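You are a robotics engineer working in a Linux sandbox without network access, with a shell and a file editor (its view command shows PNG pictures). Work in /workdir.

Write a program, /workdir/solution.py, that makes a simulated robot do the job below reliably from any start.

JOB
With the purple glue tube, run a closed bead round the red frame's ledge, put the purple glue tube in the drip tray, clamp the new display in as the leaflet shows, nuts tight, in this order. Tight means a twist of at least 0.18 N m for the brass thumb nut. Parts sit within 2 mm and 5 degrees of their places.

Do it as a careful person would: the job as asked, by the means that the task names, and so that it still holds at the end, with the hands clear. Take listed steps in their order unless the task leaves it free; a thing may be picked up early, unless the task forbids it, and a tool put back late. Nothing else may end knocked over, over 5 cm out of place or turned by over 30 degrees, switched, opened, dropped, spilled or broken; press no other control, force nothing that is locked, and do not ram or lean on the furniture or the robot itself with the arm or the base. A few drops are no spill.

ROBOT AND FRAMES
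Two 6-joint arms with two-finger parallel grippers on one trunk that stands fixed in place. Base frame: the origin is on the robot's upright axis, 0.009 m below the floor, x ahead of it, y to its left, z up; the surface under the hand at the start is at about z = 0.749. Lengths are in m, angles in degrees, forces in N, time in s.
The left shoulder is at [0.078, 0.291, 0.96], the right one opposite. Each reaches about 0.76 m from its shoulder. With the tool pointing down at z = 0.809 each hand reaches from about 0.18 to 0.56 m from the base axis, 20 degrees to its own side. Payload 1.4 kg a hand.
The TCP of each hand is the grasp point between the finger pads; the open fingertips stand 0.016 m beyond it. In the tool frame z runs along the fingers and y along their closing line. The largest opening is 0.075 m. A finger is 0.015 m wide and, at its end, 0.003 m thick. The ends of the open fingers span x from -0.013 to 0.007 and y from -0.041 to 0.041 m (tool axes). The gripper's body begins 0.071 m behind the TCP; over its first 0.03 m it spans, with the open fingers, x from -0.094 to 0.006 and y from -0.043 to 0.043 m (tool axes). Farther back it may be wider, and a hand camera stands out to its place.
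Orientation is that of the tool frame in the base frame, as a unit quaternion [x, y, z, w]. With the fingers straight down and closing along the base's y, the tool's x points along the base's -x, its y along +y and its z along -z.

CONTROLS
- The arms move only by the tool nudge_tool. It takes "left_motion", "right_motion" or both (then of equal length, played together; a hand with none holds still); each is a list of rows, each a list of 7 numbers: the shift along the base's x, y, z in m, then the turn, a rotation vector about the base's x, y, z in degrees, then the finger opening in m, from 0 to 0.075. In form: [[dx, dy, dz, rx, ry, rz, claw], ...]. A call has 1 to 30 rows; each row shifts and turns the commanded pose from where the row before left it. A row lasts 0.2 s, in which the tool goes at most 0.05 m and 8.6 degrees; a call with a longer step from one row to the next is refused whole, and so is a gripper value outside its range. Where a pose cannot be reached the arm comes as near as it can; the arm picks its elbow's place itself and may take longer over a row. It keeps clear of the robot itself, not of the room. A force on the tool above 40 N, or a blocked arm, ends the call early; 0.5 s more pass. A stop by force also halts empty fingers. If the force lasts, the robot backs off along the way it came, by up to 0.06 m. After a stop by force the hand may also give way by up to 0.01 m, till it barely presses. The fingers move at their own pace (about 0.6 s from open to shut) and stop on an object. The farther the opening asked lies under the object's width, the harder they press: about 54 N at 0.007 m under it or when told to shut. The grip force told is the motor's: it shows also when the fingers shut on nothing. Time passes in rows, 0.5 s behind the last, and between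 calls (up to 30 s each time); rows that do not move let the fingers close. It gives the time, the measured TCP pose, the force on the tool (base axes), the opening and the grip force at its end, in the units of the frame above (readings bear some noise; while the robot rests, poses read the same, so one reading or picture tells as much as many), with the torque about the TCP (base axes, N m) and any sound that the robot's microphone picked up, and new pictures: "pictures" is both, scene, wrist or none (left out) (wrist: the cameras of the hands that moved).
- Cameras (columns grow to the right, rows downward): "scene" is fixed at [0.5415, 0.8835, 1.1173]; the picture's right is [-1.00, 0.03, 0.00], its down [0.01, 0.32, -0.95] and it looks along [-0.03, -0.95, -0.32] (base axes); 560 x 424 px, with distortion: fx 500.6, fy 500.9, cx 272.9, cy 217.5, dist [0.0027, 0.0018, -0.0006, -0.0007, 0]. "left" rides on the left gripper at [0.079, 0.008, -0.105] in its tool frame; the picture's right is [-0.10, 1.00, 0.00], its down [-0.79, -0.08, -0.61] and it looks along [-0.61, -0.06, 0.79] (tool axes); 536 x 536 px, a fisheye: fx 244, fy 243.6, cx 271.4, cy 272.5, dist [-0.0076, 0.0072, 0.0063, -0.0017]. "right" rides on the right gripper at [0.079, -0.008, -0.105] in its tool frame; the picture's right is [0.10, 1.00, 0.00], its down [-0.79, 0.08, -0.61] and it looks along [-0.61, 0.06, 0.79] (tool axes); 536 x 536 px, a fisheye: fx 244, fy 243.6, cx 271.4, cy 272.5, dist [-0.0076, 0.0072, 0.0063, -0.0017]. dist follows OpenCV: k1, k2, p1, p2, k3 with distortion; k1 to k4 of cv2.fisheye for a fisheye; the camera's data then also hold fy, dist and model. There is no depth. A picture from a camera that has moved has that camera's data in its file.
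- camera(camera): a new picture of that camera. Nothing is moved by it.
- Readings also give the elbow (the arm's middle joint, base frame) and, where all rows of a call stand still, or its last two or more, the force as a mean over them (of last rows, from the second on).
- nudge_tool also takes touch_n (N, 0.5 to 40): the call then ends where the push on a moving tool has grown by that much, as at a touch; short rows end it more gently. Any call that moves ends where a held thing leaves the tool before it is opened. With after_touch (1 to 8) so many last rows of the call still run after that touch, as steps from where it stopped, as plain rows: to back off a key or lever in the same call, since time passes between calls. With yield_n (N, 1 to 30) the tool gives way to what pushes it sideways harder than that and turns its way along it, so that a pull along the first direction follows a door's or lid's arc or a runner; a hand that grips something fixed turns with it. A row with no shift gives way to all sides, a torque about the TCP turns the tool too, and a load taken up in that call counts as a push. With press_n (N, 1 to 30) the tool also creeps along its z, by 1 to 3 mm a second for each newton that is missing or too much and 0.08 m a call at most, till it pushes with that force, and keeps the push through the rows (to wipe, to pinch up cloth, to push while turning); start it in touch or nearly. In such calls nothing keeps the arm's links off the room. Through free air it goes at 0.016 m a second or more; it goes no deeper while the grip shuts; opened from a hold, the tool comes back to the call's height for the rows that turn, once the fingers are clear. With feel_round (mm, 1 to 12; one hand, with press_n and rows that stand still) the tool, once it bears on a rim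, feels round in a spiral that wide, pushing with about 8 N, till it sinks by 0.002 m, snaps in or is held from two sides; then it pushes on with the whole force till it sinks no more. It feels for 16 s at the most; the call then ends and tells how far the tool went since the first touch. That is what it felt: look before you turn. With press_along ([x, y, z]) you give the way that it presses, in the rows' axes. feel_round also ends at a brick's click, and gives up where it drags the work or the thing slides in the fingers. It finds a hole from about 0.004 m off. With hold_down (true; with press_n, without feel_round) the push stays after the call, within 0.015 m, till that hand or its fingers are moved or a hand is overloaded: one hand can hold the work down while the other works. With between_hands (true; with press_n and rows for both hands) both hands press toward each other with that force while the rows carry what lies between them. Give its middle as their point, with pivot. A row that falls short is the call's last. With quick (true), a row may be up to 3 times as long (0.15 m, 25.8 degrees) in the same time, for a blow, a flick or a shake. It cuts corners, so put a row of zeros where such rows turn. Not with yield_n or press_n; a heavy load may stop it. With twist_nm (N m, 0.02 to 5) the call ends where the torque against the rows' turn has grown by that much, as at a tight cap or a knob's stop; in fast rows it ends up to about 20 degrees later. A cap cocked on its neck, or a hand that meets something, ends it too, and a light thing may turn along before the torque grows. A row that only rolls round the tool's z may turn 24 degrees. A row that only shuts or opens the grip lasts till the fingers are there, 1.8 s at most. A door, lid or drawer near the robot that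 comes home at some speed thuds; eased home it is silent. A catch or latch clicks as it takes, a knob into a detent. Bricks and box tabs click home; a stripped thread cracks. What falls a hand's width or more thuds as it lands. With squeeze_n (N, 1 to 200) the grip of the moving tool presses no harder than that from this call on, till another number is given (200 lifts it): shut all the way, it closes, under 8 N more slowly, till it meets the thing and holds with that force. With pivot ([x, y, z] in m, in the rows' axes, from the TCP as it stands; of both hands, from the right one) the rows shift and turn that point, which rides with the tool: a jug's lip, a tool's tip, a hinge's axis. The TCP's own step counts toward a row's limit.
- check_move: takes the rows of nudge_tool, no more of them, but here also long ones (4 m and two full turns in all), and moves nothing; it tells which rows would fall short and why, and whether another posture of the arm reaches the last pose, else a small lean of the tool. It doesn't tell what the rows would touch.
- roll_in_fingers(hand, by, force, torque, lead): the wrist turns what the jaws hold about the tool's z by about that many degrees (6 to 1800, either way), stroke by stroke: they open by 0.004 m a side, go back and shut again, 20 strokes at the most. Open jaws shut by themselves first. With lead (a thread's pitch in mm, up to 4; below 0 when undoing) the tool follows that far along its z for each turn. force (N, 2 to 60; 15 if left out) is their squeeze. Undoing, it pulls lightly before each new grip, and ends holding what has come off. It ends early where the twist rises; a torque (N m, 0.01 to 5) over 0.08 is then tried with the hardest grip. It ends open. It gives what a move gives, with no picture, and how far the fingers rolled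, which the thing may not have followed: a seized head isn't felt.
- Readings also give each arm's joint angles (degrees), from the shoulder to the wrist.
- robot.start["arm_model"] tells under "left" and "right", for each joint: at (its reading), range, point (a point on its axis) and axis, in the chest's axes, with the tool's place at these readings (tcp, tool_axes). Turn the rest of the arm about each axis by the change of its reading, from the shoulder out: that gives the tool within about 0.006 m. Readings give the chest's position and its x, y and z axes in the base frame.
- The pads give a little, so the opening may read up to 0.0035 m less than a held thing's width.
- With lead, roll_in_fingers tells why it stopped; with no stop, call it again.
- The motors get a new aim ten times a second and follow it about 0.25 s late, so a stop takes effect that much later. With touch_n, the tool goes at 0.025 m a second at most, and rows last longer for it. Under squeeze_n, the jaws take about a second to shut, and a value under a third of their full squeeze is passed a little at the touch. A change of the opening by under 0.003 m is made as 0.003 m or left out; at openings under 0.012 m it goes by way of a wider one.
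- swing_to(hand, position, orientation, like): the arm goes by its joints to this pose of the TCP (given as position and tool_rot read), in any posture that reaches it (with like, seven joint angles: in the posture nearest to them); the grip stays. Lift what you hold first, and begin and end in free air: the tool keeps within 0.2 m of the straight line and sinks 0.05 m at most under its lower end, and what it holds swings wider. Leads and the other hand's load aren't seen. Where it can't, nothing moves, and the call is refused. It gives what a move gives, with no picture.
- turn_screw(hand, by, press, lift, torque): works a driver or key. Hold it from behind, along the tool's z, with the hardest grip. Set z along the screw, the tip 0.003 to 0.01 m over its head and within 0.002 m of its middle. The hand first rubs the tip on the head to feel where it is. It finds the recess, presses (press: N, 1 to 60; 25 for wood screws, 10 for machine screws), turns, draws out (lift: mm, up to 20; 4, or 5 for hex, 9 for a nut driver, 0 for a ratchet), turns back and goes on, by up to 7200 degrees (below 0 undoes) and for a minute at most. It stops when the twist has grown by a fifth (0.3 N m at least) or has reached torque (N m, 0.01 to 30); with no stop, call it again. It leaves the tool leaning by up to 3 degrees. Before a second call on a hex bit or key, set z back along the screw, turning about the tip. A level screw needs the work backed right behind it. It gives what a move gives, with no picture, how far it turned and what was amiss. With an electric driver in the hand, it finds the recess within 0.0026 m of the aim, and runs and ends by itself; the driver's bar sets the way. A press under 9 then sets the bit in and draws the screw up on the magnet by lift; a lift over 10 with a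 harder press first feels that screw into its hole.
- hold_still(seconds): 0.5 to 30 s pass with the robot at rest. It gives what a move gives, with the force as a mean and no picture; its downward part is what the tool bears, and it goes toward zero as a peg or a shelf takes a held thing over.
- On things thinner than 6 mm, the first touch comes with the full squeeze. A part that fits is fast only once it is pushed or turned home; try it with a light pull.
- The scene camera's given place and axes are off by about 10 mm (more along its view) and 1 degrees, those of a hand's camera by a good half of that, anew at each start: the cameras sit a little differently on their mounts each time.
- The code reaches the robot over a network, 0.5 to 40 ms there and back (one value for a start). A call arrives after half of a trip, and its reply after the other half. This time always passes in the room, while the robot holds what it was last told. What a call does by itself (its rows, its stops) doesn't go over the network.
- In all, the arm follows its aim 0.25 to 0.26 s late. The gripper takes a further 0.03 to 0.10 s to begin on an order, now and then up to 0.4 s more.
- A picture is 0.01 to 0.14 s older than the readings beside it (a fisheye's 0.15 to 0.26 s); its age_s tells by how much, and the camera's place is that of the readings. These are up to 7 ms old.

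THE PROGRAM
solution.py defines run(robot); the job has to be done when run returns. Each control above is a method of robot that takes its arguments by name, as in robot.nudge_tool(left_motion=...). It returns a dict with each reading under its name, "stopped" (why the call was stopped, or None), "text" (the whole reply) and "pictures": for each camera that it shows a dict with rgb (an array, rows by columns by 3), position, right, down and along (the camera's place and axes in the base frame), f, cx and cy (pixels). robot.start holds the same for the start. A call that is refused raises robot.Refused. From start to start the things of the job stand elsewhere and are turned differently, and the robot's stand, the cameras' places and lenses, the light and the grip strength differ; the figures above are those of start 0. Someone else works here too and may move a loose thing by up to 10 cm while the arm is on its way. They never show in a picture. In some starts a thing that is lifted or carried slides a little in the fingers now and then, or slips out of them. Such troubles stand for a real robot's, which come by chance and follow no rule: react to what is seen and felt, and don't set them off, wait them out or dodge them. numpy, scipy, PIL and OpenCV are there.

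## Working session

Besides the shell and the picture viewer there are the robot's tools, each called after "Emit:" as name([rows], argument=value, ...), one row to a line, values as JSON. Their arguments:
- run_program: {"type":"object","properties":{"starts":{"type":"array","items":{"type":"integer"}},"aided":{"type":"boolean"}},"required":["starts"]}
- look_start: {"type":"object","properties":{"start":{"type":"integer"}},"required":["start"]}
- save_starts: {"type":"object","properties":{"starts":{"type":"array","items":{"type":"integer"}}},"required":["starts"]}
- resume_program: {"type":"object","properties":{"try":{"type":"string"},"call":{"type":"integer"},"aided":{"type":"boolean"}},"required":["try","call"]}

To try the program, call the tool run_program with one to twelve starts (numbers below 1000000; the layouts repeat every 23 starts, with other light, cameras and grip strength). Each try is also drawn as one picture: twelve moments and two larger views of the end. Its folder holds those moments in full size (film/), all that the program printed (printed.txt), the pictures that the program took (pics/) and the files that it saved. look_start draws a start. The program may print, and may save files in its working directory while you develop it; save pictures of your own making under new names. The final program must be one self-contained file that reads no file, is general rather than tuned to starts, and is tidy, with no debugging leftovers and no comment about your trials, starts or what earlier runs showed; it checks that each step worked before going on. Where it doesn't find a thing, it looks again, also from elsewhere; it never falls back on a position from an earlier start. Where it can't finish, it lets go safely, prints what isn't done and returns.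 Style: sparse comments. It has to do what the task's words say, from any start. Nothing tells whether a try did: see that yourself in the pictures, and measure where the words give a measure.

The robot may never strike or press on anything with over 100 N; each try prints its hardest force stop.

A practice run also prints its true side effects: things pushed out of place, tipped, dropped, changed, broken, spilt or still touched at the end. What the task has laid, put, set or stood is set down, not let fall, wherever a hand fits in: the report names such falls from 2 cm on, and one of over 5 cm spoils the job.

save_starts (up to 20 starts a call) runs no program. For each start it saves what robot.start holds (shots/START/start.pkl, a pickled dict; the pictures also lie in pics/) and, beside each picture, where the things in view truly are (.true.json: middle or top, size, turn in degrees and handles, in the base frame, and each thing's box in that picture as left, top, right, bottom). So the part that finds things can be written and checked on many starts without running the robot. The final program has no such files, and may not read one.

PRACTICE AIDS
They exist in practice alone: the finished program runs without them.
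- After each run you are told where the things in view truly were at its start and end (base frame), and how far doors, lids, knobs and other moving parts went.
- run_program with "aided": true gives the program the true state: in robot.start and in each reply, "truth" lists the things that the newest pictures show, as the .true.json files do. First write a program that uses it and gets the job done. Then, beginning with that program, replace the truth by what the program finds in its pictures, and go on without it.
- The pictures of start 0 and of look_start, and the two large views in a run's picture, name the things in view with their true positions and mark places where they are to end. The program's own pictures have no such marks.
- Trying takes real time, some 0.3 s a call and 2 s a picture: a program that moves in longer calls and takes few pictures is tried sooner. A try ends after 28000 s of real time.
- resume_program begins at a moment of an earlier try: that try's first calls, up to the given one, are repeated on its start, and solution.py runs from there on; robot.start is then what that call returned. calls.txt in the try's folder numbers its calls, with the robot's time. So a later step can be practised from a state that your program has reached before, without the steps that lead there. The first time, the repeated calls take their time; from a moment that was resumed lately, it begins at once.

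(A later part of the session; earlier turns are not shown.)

Emit:
run_program(starts=[163,164,166,169,173,174,177,178,179,180,182,183])

```text
start 163: the program ran to its end; ended at 3390 s after 2481 calls; force stops 0; side effects: none; picture: runs/061_start163/film.png
truly, at the start (base frame, m): purple glue tube middle [0.613, -0.109, 0.826], turned -17.0 degrees; red frame middle [0.431, -0.045, 0.753], turned 179.0 degrees; drip top [0.584, 0.172, 0.741], turned -80.0 degrees; new display middle [0.331, 0.164, 0.75], turned 179.0 degrees; rubber press pad middle [0.436, 0.163, 0.754], turned -91.0 degrees; clear press plate middle [0.597, -0.296, 0.762], turned 112.0 degrees; brass thumb nut middle [0.286, -0.341, 0.744], turned 10.0 degrees; brass thumb nut middle [0.35, -0.168, 0.744], turned 157.0 degrees; brass thumb nut middle [0.388, -0.292, 0.75], turned 66.0 degrees; brass thumb nut middle [0.524, -0.076, 0.744], turned 3.0 degrees; display rest middle [0.381, 0.164, 0.743], turned -91.0 degrees; clamp rest middle [0.457, -0.331, 0.743], turned -81.0 degrees; drip tray middle [0.584, 0.172, 0.746], turned -80.0 degrees; glue stand middle [0.613, -0.109, 0.768], turned -107.0 degrees; teal mister middle [0.454, -0.51, 0.791], turned -91.0 degrees
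truly, at the end (base frame, m): purple glue tube middle [0.585, 0.175, 0.752], turned 0.0 degrees; red frame middle [0.431, -0.045, 0.753], turned 179.0 degrees; drip top [0.584, 0.172, 0.741], turned -80.0 degrees; new display middle [0.431, -0.045, 0.755], turned 179.0 degrees; rubber press pad middle [0.431, -0.045, 0.76], turned -91.0 degrees; clear press plate middle [0.431, -0.044, 0.782], turned 89.0 degrees; brass thumb nut middle [0.38, -0.11, 0.779], turned -49.0 degrees; brass thumb nut middle [0.382, 0.022, 0.779], turned 149.0 degrees; brass thumb nut middle [0.48, -0.112, 0.779], turned 35.0 degrees; brass thumb nut middle [0.482, 0.02, 0.779], turned 13.0 degrees; teal mister middle [0.454, -0.51, 0.791], turned -91.0 degrees; cleaning caddy middle [0.333, -0.589, 0.754], turned -91.0 degrees; yellow lens brush middle [0.443, -0.59, 0.789], turned -91.0 degrees; clamp rest middle [0.457, -0.331, 0.743], turned -81.0 degrees; blue swab tube middle [0.554, -0.497, 0.778], turned -91.0 degrees; orange squeegee middle [0.452, -0.665, 0.768], turned -71.0 degrees
Setback: the thumb nut is not where it was.
The job is done.

start 164: the program ran to its end; ended at 3909 s after 2880 calls; force stops 0; side effects: none; picture: runs/061_start164/film.png
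truly, at the start (base frame, m): purple glue tube middle [0.665, 0.082, 0.835], turned -24.0 degrees; red frame middle [0.531, 0.088, 0.761], turned -177.0 degrees; drip top [0.713, 0.29, 0.75], turned -96.0 degrees; new display middle [0.428, 0.31, 0.759], turned -168.0 degrees; rubber press pad middle [0.531, 0.332, 0.763], turned -78.0 degrees; clear press plate middle [0.692, -0.13, 0.772], turned -16.0 degrees; brass thumb nut middle [0.407, 0.129, 0.753], turned -9.0 degrees; brass thumb nut middle [0.407, -0.213, 0.753], turned -142.0 degrees; brass thumb nut middle [0.426, -0.004, 0.753], turned 71.0 degrees; brass thumb nut middle [0.418, -0.307, 0.753], turned -141.0 degrees; display rest middle [0.477, 0.321, 0.752], turned -78.0 degrees; clamp rest middle [0.557, -0.146, 0.752], turned -87.0 degrees; glue stand middle [0.665, 0.082, 0.777], turned -114.0 degrees
truly, at the end (base frame, m): purple glue tube middle [0.718, 0.287, 0.761], turned -4.0 degrees; red frame middle [0.531, 0.088, 0.761], turned -177.0 degrees; drip top [0.713, 0.29, 0.75], turned -96.0 degrees; new display middle [0.53, 0.088, 0.764], turned -177.0 degrees; rubber press pad middle [0.531, 0.089, 0.769], turned -87.0 degrees; clear press plate middle [0.531, 0.089, 0.79], turned 93.0 degrees; brass thumb nut middle [0.479, 0.152, 0.788], turned -59.0 degrees; brass thumb nut middle [0.584, 0.024, 0.788], turned -40.0 degrees; brass thumb nut middle [0.578, 0.156, 0.788], turned 166.0 degrees; brass thumb nut middle [0.484, 0.02, 0.788], turned -84.0 degrees; cleaning caddy middle [0.465, -0.46, 0.763], turned -87.0 degrees; display rest middle [0.477, 0.32, 0.752], turned -78.0 degrees; yellow lens brush middle [0.575, -0.456, 0.798], turned -87.0 degrees; teal mister middle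 [0.582, -0.375, 0.8], turned -87.0 degrees; orange squeegee middle [0.588, -0.53, 0.777], turned -67.0 degrees
Setback: the fingers missed the thumb nut.
The job is done.

start 166: the program ran to its end; ended at 3402 s after 2469 calls; force stops 0; side effects: none; picture: runs/061_start166/film.png
truly, at the start (base frame, m): purple glue tube middle [0.708, 0.135, 0.824], turned -2.0 degrees; red frame middle [0.524, 0.125, 0.75], turned -178.0 degrees; drip top [0.682, 0.348, 0.739], turned -82.0 degrees; new display middle [0.414, 0.364, 0.748], turned -177.0 degrees; rubber press pad middle [0.519, 0.369, 0.752], turned -87.0 degrees; clear press plate middle [0.661, -0.105, 0.763], turned -121.0 degrees; brass thumb nut middle [0.43, 0.107, 0.742], turned 158.0 degrees; brass thumb nut middle [0.439, 0.043, 0.742], turned 52.0 degrees; brass thumb nut middle [0.365, -0.161, 0.742], turned 171.0 degrees; brass thumb nut middle [0.46, -0.269, 0.742], turned 162.0 degrees; display rest middle [0.464, 0.367, 0.741], turned -87.0 degrees; clamp rest middle [0.547, -0.109, 0.741], turned -88.0 degrees; teal mister middle [0.57, -0.338, 0.789], turned -88.0 degrees
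truly, at the end (base frame, m): purple glue tube middle [0.67, 0.36, 0.75], turned 11.0 degrees; red frame middle [0.523, 0.125, 0.75], turned -178.0 degrees; drip top [0.682, 0.348, 0.739], turned -82.0 degrees; new display middle [0.523, 0.125, 0.752], turned -178.0 degrees; rubber press pad middle [0.523, 0.125, 0.758], turned -88.0 degrees; clear press plate middle [0.523, 0.126, 0.779], turned -88.0 degrees; brass thumb nut middle [0.472, 0.19, 0.777], turned 64.0 degrees; brass thumb nut middle [0.572, 0.193, 0.777], turned -43.0 degrees; brass thumb nut middle [0.576, 0.061, 0.777], turned -176.0 degrees; brass thumb nut middle [0.476, 0.058, 0.777], turned 140.0 degrees; cleaning caddy middle [0.453, -0.422, 0.752], turned -88.0 degrees; display rest middle [0.464, 0.367, 0.741], turned -87.0 degrees; yellow lens brush middle [0.563, -0.419, 0.787], turned -88.0 degrees; orange squeegee middle [0.575, -0.493, 0.766], turned -68.0 degrees; teal mister middle [0.57, -0.338, 0.789], turned -88.0 degrees
Setback: the fingers missed the thumb nut.
Setback: the fingers missed the thumb nut.
The job is done.

start 169: the program ran to its end; ended at 4117 s after 2916 calls; force stops 0; side effects: none; picture: runs/061_start169/film.png
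truly, at the start (base frame, m): purple glue tube middle [0.709, 0.163, 0.823], turned -28.0 degrees; red frame middle [0.528, 0.149, 0.75], turned -177.0 degrees; drip top [0.698, 0.374, 0.738], turned -83.0 degrees; new display middle [0.449, 0.4, 0.748], turned 175.0 degrees; rubber press pad middle [0.553, 0.391, 0.751], turned -95.0 degrees; clear press plate middle [0.685, -0.05, 0.759], turned -176.0 degrees; brass thumb nut middle [0.384, 0.22, 0.741], turned -153.0 degrees; brass thumb nut middle [0.54, -0.134, 0.747], turned -44.0 degrees; brass thumb nut middle [0.453, 0.055, 0.741], turned -116.0 degrees; brass thumb nut middle [0.524, -0.243, 0.741], turned 36.0 degrees; cleaning caddy middle [0.466, -0.4, 0.751], turned -87.0 degrees; yellow lens brush middle [0.576, -0.394, 0.787], turned -87.0 degrees; display rest middle [0.499, 0.396, 0.741], turned -95.0 degrees; teal mister middle [0.582, -0.314, 0.789], turned -87.0 degrees; orange squeegee middle [0.59, -0.468, 0.765], turned -67.0 degrees; red dust blower middle [0.685, -0.378, 0.793], turned -87.0 degrees
truly, at the end (base frame, m): purple glue tube middle [0.696, 0.372, 0.749], turned 3.0 degrees; red frame middle [0.527, 0.149, 0.75], turned -177.0 degrees; drip top [0.697, 0.374, 0.738], turned -83.0 degrees; new display middle [0.527, 0.149, 0.752], turned -177.0 degrees; rubber press pad middle [0.527, 0.15, 0.757], turned -87.0 degrees; clear press plate middle [0.527, 0.148, 0.779], turned -87.0 degrees; brass thumb nut middle [0.574, 0.218, 0.776], turned -107.0 degrees; brass thumb nut middle [0.481, 0.081, 0.776], turned -82.0 degrees; brass thumb nut middle [0.474, 0.213, 0.776], turned 83.0 degrees; brass thumb nut middle [0.581, 0.086, 0.776], turned 103.0 degrees; cleaning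 caddy middle [0.466, -0.4, 0.751], turned -87.0 degrees; yellow lens brush middle [0.576, -0.394, 0.787], turned -87.0 degrees; orange squeegee middle [0.59, -0.468, 0.765], turned -67.0 degrees; display rest middle [0.498, 0.396, 0.741], turned -95.0 degrees; teal mister middle [0.582, -0.314, 0.789], turned -87.0 degrees; red dust blower middle [0.685, -0.378, 0.793], turned -87.0 degrees
Setback: the rubber pad slipped out of the fingers.
Setback: the fingers missed the rubber pad.
Setback: the fingers missed the thumb nut.
Setback: the thumb nut is not where it was.
Setback: the thumb nut slipped out of the fingers.
The job is done.

start 173: the program ran to its end; ended at 3836 s after 2708 calls; force stops 0; side effects: none; picture: runs/061_start173/film.png
truly, at the start (base frame, m): purple glue tube middle [0.706, 0.037, 0.825], turned 16.0 degrees; red frame middle [0.508, 0.063, 0.752], turned 173.0 degrees; drip top [0.694, 0.295, 0.74], turned 87.0 degrees; new display middle [0.451, 0.308, 0.75], turned 170.0 degrees; rubber press pad middle [0.555, 0.291, 0.753], turned -100.0 degrees; clear press plate middle [0.647, -0.187, 0.762], turned 144.0 degrees; brass thumb nut middle [0.421, 0.055, 0.743], turned 1.0 degrees; brass thumb nut middle [0.341, -0.039, 0.743], turned 144.0 degrees; brass thumb nut middle [0.404, -0.231, 0.749], turned -87.0 degrees; brass thumb nut middle [0.521, -0.308, 0.743], turned 93.0 degrees; clamp rest middle [0.501, -0.167, 0.743], turned -100.0 degrees; display rest middle [0.5, 0.3, 0.743], turned -100.0 degrees; teal mister middle [0.485, -0.402, 0.791], turned -97.0 degrees; cleaning caddy middle [0.357, -0.468, 0.753], turned -97.0 degrees; yellow lens brush middle [0.466, -0.481, 0.789], turned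 -97.0 degrees; blue swab tube middle [0.586, -0.399, 0.777], turned -97.0 degrees
truly, at the end (base frame, m): purple glue tube middle [0.695, 0.301, 0.751], turned 5.0 degrees; red frame middle [0.508, 0.063, 0.752], turned 173.0 degrees; drip top [0.693, 0.295, 0.74], turned 87.0 degrees; new display middle [0.508, 0.062, 0.754], turned 173.0 degrees; rubber press pad middle [0.508, 0.063, 0.759], turned 83.0 degrees; clear press plate middle [0.509, 0.064, 0.781], turned -97.0 degrees; brass thumb nut middle [0.565, 0.123, 0.778], turned -30.0 degrees; brass thumb nut middle [0.466, 0.134, 0.778], turned 136.0 degrees; brass thumb nut middle [0.451, 0.003, 0.778], turned -25.0 degrees; brass thumb nut middle [0.55, -0.008, 0.778], turned 114.0 degrees; cleaning caddy middle [0.357, -0.468, 0.753], turned -97.0 degrees; yellow lens brush middle [0.466, -0.481, 0.789], turned -97.0 degrees; teal mister middle [0.485, -0.402, 0.791], turned -97.0 degrees; orange squeegee middle [0.467, -0.556, 0.767], turned -77.0 degrees; red dust blower middle [0.576, -0.483, 0.795], turned -97.0 degrees; display rest middle [0.5, 0.3, 0.743], turned -100.0 degrees
The job is done.

start 174: the program ran to its end; ended at 3716 s after 2731 calls; force stops 0; side effects: none; picture: runs/061_start174/film.png
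truly, at the start (base frame, m): purple glue tube middle [0.671, 0.014, 0.83], turned 4.0 degrees; red frame middle [0.502, 0.101, 0.756], turned 175.0 degrees; drip top [0.672, 0.196, 0.744], turned -78.0 degrees; new display middle [0.413, 0.349, 0.754], turned 174.0 degrees; rubber press pad middle [0.518, 0.337, 0.757], turned -96.0 degrees; clear press plate middle [0.629, -0.138, 0.771], turned -12.0 degrees; brass thumb nut middle [0.396, -0.276, 0.747], turned -32.0 degrees; brass thumb nut middle [0.371, 0.129, 0.747], turned -88.0 degrees; brass thumb nut middle [0.351, -0.133, 0.747], turned -141.0 degrees; brass thumb nut middle [0.506, -0.047, 0.753], turned -110.0 degrees; clamp rest middle [0.547, -0.123, 0.747], turned -95.0 degrees; teal mister middle [0.489, -0.365, 0.795], turned -95.0 degrees; display rest middle [0.463, 0.343, 0.747], turned -96.0 degrees; cleaning caddy middle [0.362, -0.434, 0.757], turned -95.0 degrees; glue stand middle [0.671, 0.014, 0.771], turned -86.0 degrees; yellow lens brush middle [0.471, -0.444, 0.793], turned -95.0 degrees
truly, at the end (base frame, m): purple glue tube middle [0.669, 0.198, 0.756], turned 3.0 degrees; red frame middle [0.503, 0.101, 0.756], turned 175.0 degrees; drip top [0.672, 0.196, 0.744], turned -78.0 degrees; new display middle [0.502, 0.1, 0.758], turned 175.0 degrees; rubber press pad middle [0.502, 0.102, 0.764], turned -95.0 degrees; clear press plate middle [0.502, 0.102, 0.785], turned 85.0 degrees; brass thumb nut middle [0.446, 0.04, 0.783], turned -61.0 degrees; brass thumb nut middle [0.459, 0.171, 0.783], turned -44.0 degrees; brass thumb nut middle [0.558, 0.162, 0.782], turned -133.0 degrees; brass thumb nut middle [0.546, 0.03, 0.782], turned -97.0 degrees; cleaning caddy middle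 [0.362, -0.434, 0.757], turned -95.0 degrees; yellow lens brush middle [0.471, -0.444, 0.793], turned -95.0 degrees; teal mister middle [0.489, -0.365, 0.795], turned -95.0 degrees; orange squeegee middle [0.474, -0.519, 0.771], turned -75.0 degrees; display rest middle [0.463, 0.343, 0.747], turned -96.0 degrees; red dust blower middle [0.582, -0.444, 0.799], turned -95.0 degrees
The job is done.

start 177: the program ran to its end; ended at 3284 s after 2396 calls; force stops 0; side effects: none; picture: runs/061_start177/film.png
truly, at the start (base frame, m): purple glue tube middle [0.556, -0.089, 0.829], turned -22.0 degrees; red frame middle [0.392, 0.015, 0.755], turned 175.0 degrees; drip top [0.592, 0.101, 0.744], turned -109.0 degrees; new display middle [0.347, 0.254, 0.753], turned -176.0 degrees; rubber press pad middle [0.452, 0.261, 0.757], turned -86.0 degrees; clear press plate middle [0.397, -0.209, 0.77], turned -99.0 degrees; brass thumb nut middle [0.308, -0.059, 0.749], turned -27.0 degrees; brass thumb nut middle [0.338, -0.347, 0.747], turned 145.0 degrees; brass thumb nut middle [0.586, -0.194, 0.747], turned 139.0 degrees; brass thumb nut middle [0.278, -0.181, 0.753], turned 30.0 degrees; clamp rest middle [0.343, -0.201, 0.746], turned -99.0 degrees; display rest middle [0.397, 0.258, 0.746], turned -86.0 degrees; glue stand middle [0.556, -0.089, 0.771], turned -112.0 degrees; drip tray middle [0.592, 0.101, 0.749], turned -109.0 degrees; teal mister middle [0.378, -0.451, 0.794], turned -95.0 degrees; blue swab tube middle [0.479, -0.445, 0.781], turned -95.0 degrees
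truly, at the end (base frame, m): purple glue tube middle [0.586, 0.097, 0.755], turned -5.0 degrees; red frame middle [0.391, 0.015, 0.755], turned 175.0 degrees; drip top [0.592, 0.101, 0.744], turned -109.0 degrees; new display middle [0.391, 0.015, 0.757], turned 175.0 degrees; rubber press pad middle [0.391, 0.015, 0.763], turned -95.0 degrees; clear press plate middle [0.391, 0.014, 0.784], turned -95.0 degrees; brass thumb nut middle [0.348, 0.085, 0.782], turned 56.0 degrees; brass thumb nut middle [0.435, -0.055, 0.782], turned 141.0 degrees; brass thumb nut middle [0.448, 0.076, 0.782], turned 153.0 degrees; brass thumb nut middle [0.336, -0.046, 0.782], turned -27.0 degrees; teal mister middle [0.378, -0.451, 0.794], turned -95.0 degrees; yellow lens brush middle [0.361, -0.53, 0.792], turned -95.0 degrees; cleaning caddy middle [0.251, -0.519, 0.757], turned -95.0 degrees; orange squeegee middle [0.364, -0.605, 0.771], turned -75.0 degrees; blue swab tube middle [0.479, -0.445, 0.781], turned -95.0 degrees; red dust blower middle [0.471, -0.53, 0.799], turned -95.0 degrees
Setback: the left arm does not reach there.
The job is done.

start 178: the program ran to its end; ended at 3862 s after 2761 calls; force stops 0; side effects: none; picture: runs/061_start178/film.png
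truly, at the start (base frame, m): purple glue tube middle [0.671, -0.072, 0.832], turned -5.0 degrees; red frame middle [0.487, -0.005, 0.758], turned -178.0 degrees; drip top [0.643, 0.126, 0.747], turned 82.0 degrees; new display middle [0.386, 0.244, 0.756], turned 176.0 degrees; rubber press pad middle [0.491, 0.236, 0.76], turned -94.0 degrees; clear press plate middle [0.464, -0.222, 0.772], turned -91.0 degrees; brass thumb nut middle [0.407, 0.017, 0.752], turned -108.0 degrees; brass thumb nut middle [0.397, -0.372, 0.75], turned 88.0 degrees; brass thumb nut middle [0.399, 0.075, 0.75], turned 113.0 degrees; brass thumb nut middle [0.387, -0.092, 0.75], turned -61.0 degrees; display rest middle [0.436, 0.24, 0.749], turned -94.0 degrees; clamp rest middle [0.581, -0.258, 0.749], turned -89.0 degrees; drip tray middle [0.643, 0.126, 0.752], turned 82.0 degrees
truly, at the end (base frame, m): purple glue tube middle [0.649, 0.128, 0.758], turned -17.0 degrees; red frame middle [0.486, -0.005, 0.758], turned -177.0 degrees; drip top [0.643, 0.126, 0.747], turned 82.0 degrees; new display middle [0.486, -0.005, 0.761], turned -177.0 degrees; rubber press pad middle [0.486, -0.006, 0.766], turned -88.0 degrees; clear press plate middle [0.486, -0.006, 0.787], turned -87.0 degrees; brass thumb nut middle [0.434, 0.059, 0.785], turned -141.0 degrees; brass thumb nut middle [0.54, -0.069, 0.785], turned -179.0 degrees; brass thumb nut middle [0.534, 0.063, 0.785], turned 133.0 degrees; brass thumb nut middle [0.44, -0.073, 0.785], turned -17.0 degrees; cleaning caddy middle [0.42, -0.553, 0.76], turned -88.0 degrees; teal mister middle [0.537, -0.468, 0.797], turned -88.0 degrees; yellow lens brush middle [0.53, -0.548, 0.795], turned -88.0 degrees; display rest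 middle [0.436, 0.24, 0.749], turned -94.0 degrees; blue port board middle [0.521, 0.526, 0.758], turned -88.0 degrees; orange squeegee middle [0.544, -0.623, 0.774], turned -68.0 degrees
Setback: the press plate slipped out of the fingers.
The job is done.

start 179: the program ran to its end; ended at 207 s after 112 calls; force stops 0; side effects: none; picture: runs/061_start179/film.png
truly, at the start (base frame, m): purple glue tube middle [0.626, -0.12, 0.824], turned -45.0 degrees; red frame middle [0.48, -0.039, 0.75], turned 174.0 degrees; drip top [0.668, 0.141, 0.739], turned -93.0 degrees; new display middle [0.423, 0.176, 0.748], turned 177.0 degrees; rubber press pad middle [0.528, 0.17, 0.752], turned -93.0 degrees; clear press plate middle [0.586, -0.299, 0.763], turned 155.0 degrees; brass thumb nut middle [0.404, -0.026, 0.745], turned -98.0 degrees; brass thumb nut middle [0.393, -0.405, 0.742], turned -114.0 degrees; brass thumb nut middle [0.443, -0.184, 0.748], turned 100.0 degrees; brass thumb nut middle [0.351, -0.052, 0.742], turned -55.0 degrees; display rest middle [0.473, 0.173, 0.741], turned -93.0 degrees; clamp rest middle [0.47, -0.274, 0.741], turned -96.0 degrees; glue stand middle [0.626, -0.12, 0.766], turned -135.0 degrees; drip tray middle [0.668, 0.141, 0.744], turned -93.0 degrees
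truly, at the end (base frame, m): purple glue tube middle [0.626, -0.12, 0.824], turned -45.0 degrees; red frame middle [0.48, -0.039, 0.75], turned 174.0 degrees; drip top [0.668, 0.141, 0.739], turned -93.0 degrees; new display middle [0.423, 0.176, 0.748], turned 177.0 degrees; rubber press pad middle [0.528, 0.17, 0.752], turned -93.0 degrees; clear press plate middle [0.586, -0.299, 0.763], turned 155.0 degrees; brass thumb nut middle [0.313, -0.102, 0.742], turned -161.0 degrees; brass thumb nut middle [0.393, -0.405, 0.742], turned -114.0 degrees; brass thumb nut middle [0.443, -0.184, 0.748], turned 100.0 degrees; brass thumb nut middle [0.354, -0.114, 0.742], turned -53.0 degrees; cleaning caddy middle [0.334, -0.571, 0.752], turned -96.0 degrees; teal mister middle [0.461, -0.504, 0.789], turned -96.0 degrees; yellow lens brush middle [0.443, -0.583, 0.787], turned -96.0 degrees; orange squeegee middle [0.445, -0.659, 0.766], turned -76.0 degrees; blue swab tube middle [0.562, -0.5, 0.776], turned -96.0 degrees; clamp rest middle [0.47, -0.274, 0.741], turned -96.0 degrees
Setback: 'NoneType' object is not subscriptable.
Setback: 'NoneType' object is not subscriptable.
Setback: 'NoneType' object is not subscriptable.
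Setback: 'NoneType' object is not subscriptable.
Setback: 'NoneType' object is not subscriptable.
Setback: 'NoneType' object is not subscriptable.
Setback: 'NoneType' object is not subscriptable.
Setback: 'NoneType' object is not subscriptable.
Not done: the bead of glue; the glue tube into the drip tray; the display into the frame; the rubber pad onto the display; the press plate over the studs; thumb nut 1 onto its stud; thumb nut 1 down to the plate; thumb nut 2 onto its stud; thumb nut 2 down to the plate; thumb nut 3 onto its stud; thumb nut 3 down to the plate; thumb nut 4 onto its stud; thumb nut 4 down to the plate; the thumb nuts tight; pad and plate in their places at the end.

start 180: the program ran to its end; ended at 3320 s after 2344 calls; force stops 0; side effects: none; picture: runs/061_start180/film.png
truly, at the start (base frame, m): purple glue tube middle [0.575, 0.121, 0.829], turned 40.0 degrees; red frame middle [0.433, 0.156, 0.756], turned -173.0 degrees; drip top [0.606, 0.334, 0.744], turned -79.0 degrees; new display middle [0.316, 0.361, 0.753], turned -165.0 degrees; rubber press pad middle [0.418, 0.389, 0.757], turned -75.0 degrees; clear press plate middle [0.586, -0.134, 0.768], turned 152.0 degrees; brass thumb nut middle [0.36, 0.076, 0.747], turned 43.0 degrees; brass thumb nut middle [0.353, -0.215, 0.747], turned -69.0 degrees; brass thumb nut middle [0.456, -0.21, 0.747], turned -115.0 degrees; brass thumb nut middle [0.674, 0.051, 0.747], turned -118.0 degrees; display rest middle [0.365, 0.374, 0.746], turned -75.0 degrees; clamp rest middle [0.475, -0.075, 0.746], turned -83.0 degrees; glue stand middle [0.575, 0.121, 0.771], turned -50.0 degrees; drip tray middle [0.606, 0.334, 0.749], turned -79.0 degrees; teal mister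 middle [0.517, -0.302, 0.794], turned -83.0 degrees; cleaning caddy middle [0.407, -0.395, 0.757], turned -83.0 degrees
truly, at the end (base frame, m): purple glue tube middle [0.609, 0.335, 0.755], turned 21.0 degrees; red frame middle [0.432, 0.157, 0.756], turned -173.0 degrees; drip top [0.605, 0.334, 0.744], turned -79.0 degrees; new display middle [0.433, 0.157, 0.758], turned -173.0 degrees; rubber press pad middle [0.433, 0.157, 0.763], turned -83.0 degrees; clear press plate middle [0.433, 0.157, 0.785], turned -83.0 degrees; brass thumb nut middle [0.375, 0.216, 0.782], turned 125.0 degrees; brass thumb nut middle [0.49, 0.097, 0.782], turned -141.0 degrees; brass thumb nut middle [0.391, 0.085, 0.782], turned -101.0 degrees; brass thumb nut middle [0.475, 0.228, 0.782], turned 85.0 degrees; display rest middle [0.365, 0.374, 0.746], turned -75.0 degrees; cleaning caddy middle [0.407, -0.395, 0.757], turned -83.0 degrees; yellow lens brush middle [0.516, -0.383, 0.792], turned -83.0 degrees; teal mister middle [0.517, -0.302, 0.794], turned -83.0 degrees; orange squeegee middle [0.535, -0.456, 0.771], turned -63.0 degrees; blue port board middle [0.428, 0.688, 0.755], turned -83.0 degrees
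Setback: the thumb nut slipped out of the fingers.
Setback: the left arm does not reach there.
Setback: the thumb nut is not where it was.
The job is done.

start 182: the program ran to its end; ended at 3144 s after 2296 calls; force stops 0; side effects: none; picture: runs/061_start182/film.png
truly, at the start (base frame, m): purple glue tube middle [0.571, -0.009, 0.819], turned -19.0 degrees; red frame middle [0.411, 0.047, 0.746], turned -179.0 degrees; drip top [0.555, 0.175, 0.734], turned -73.0 degrees; new display middle [0.298, 0.295, 0.744], turned 179.0 degrees; rubber press pad middle [0.403, 0.293, 0.747], turned -91.0 degrees; clear press plate middle [0.541, -0.16, 0.761], turned 13.0 degrees; brass thumb nut middle [0.346, -0.326, 0.737], turned 74.0 degrees; brass thumb nut middle [0.286, -0.042, 0.737], turned 67.0 degrees; brass thumb nut middle [0.272, -0.234, 0.737], turned 43.0 degrees; brass thumb nut middle [0.314, 0.129, 0.737], turned 165.0 degrees; clamp rest middle [0.443, -0.187, 0.737], turned -93.0 degrees; display rest middle [0.348, 0.294, 0.737], turned -91.0 degrees; drip tray middle [0.555, 0.175, 0.739], turned -73.0 degrees; glue stand middle [0.571, -0.009, 0.761], turned -109.0 degrees; teal mister middle [0.448, -0.417, 0.785], turned -89.0 degrees; blue swab tube middle [0.548, -0.401, 0.771], turned -89.0 degrees
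truly, at the end (base frame, m): purple glue tube middle [0.554, 0.175, 0.745], turned 13.0 degrees; red frame middle [0.411, 0.048, 0.746], turned -179.0 degrees; drip top [0.555, 0.175, 0.734], turned -73.0 degrees; new display middle [0.411, 0.048, 0.748], turned -179.0 degrees; rubber press pad middle [0.411, 0.048, 0.753], turned 91.0 degrees; clear press plate middle [0.411, 0.048, 0.775], turned 91.0 degrees; brass thumb nut middle [0.462, -0.018, 0.772], turned -4.0 degrees; brass thumb nut middle [0.46, 0.114, 0.772], turned -142.0 degrees; brass thumb nut middle [0.362, -0.019, 0.773], turned -34.0 degrees; brass thumb nut middle [0.36, 0.113, 0.773], turned 125.0 degrees; yellow lens brush middle [0.439, -0.497, 0.783], turned -89.0 degrees; teal mister middle [0.448, -0.417, 0.785], turned -89.0 degrees; cleaning caddy middle [0.329, -0.499, 0.747], turned -89.0 degrees; orange squeegee middle [0.45, -0.572, 0.761], turned -69.0 degrees; display rest middle [0.348, 0.294, 0.737], turned -91.0 degrees; red dust blower middle [0.549, -0.486, 0.789], turned -89.0 degrees
The job is done.

start 183: the program ran to its end; ended at 3600 s after 2591 calls; force stops 0; side effects: none; picture: runs/061_start183/film.png
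truly, at the start (base frame, m): purple glue tube middle [0.508, 0.091, 0.831], turned 12.0 degrees; red frame middle [0.389, 0.098, 0.758], turned 180.0 degrees; drip top [0.559, 0.288, 0.746], turned -90.0 degrees; new display middle [0.333, 0.304, 0.755], turned -172.0 degrees; rubber press pad middle [0.437, 0.319, 0.759], turned -82.0 degrees; clear press plate middle [0.494, -0.188, 0.772], turned -111.0 degrees; brass thumb nut middle [0.31, 0.022, 0.749], turned -150.0 degrees; brass thumb nut middle [0.25, -0.14, 0.749], turned -35.0 degrees; brass thumb nut middle [0.245, -0.246, 0.749], turned 43.0 degrees; brass thumb nut middle [0.297, 0.097, 0.749], turned -172.0 degrees; display rest middle [0.383, 0.311, 0.748], turned -82.0 degrees; clamp rest middle [0.439, -0.138, 0.748], turned -90.0 degrees; glue stand middle [0.508, 0.091, 0.773], turned -78.0 degrees; drip tray middle [0.559, 0.288, 0.751], turned -90.0 degrees; teal mister middle [0.419, -0.367, 0.796], turned -90.0 degrees; leaflet middle [0.726, 0.142, 0.875], turned -91.0 degrees
truly, at the end (base frame, m): purple glue tube middle [0.565, 0.284, 0.757], turned 5.0 degrees; red frame middle [0.389, 0.098, 0.758], turned 180.0 degrees; drip top [0.56, 0.288, 0.746], turned -90.0 degrees; new display middle [0.388, 0.098, 0.76], turned 180.0 degrees; rubber press pad middle [0.38, 0.096, 0.765], turned -94.0 degrees; clear press plate middle [0.389, 0.098, 0.786], turned -90.0 degrees; brass thumb nut middle [0.339, 0.164, 0.784], turned -57.0 degrees; brass thumb nut middle [0.439, 0.164, 0.784], turned -95.0 degrees; brass thumb nut middle [0.439, 0.032, 0.784], turned -73.0 degrees; brass thumb nut middle [0.339, 0.032, 0.784], turned 64.0 degrees; yellow lens brush middle [0.408, -0.447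, 0.794], turned -90.0 degrees; cleaning caddy middle [0.298, -0.447, 0.759], turned -90.0 degrees; teal mister middle [0.419, -0.367, 0.796], turned -90.0 degrees; orange squeegee middle [0.418, -0.522, 0.773], turned -70.0 degrees; red dust blower middle [0.518, -0.437, 0.801], turned -90.0 degrees; display rest middle [0.383, 0.311, 0.748], turned -82.0 degrees
Setback: the press plate does not sit right.
Setback: the thumb nut is not where it was.
Setback: the rubber pad has shifted.
Setback: the rubber pad has shifted.
Setback: the rubber pad has shifted.
Setback: the rubber pad has shifted.
Setback: the rubber pad has shifted.
Setback: the rubber pad has shifted.
Setback: the rubber pad has shifted.
Setback: the rubber pad has shifted.
Not done: pad and plate in their places at the end.
```

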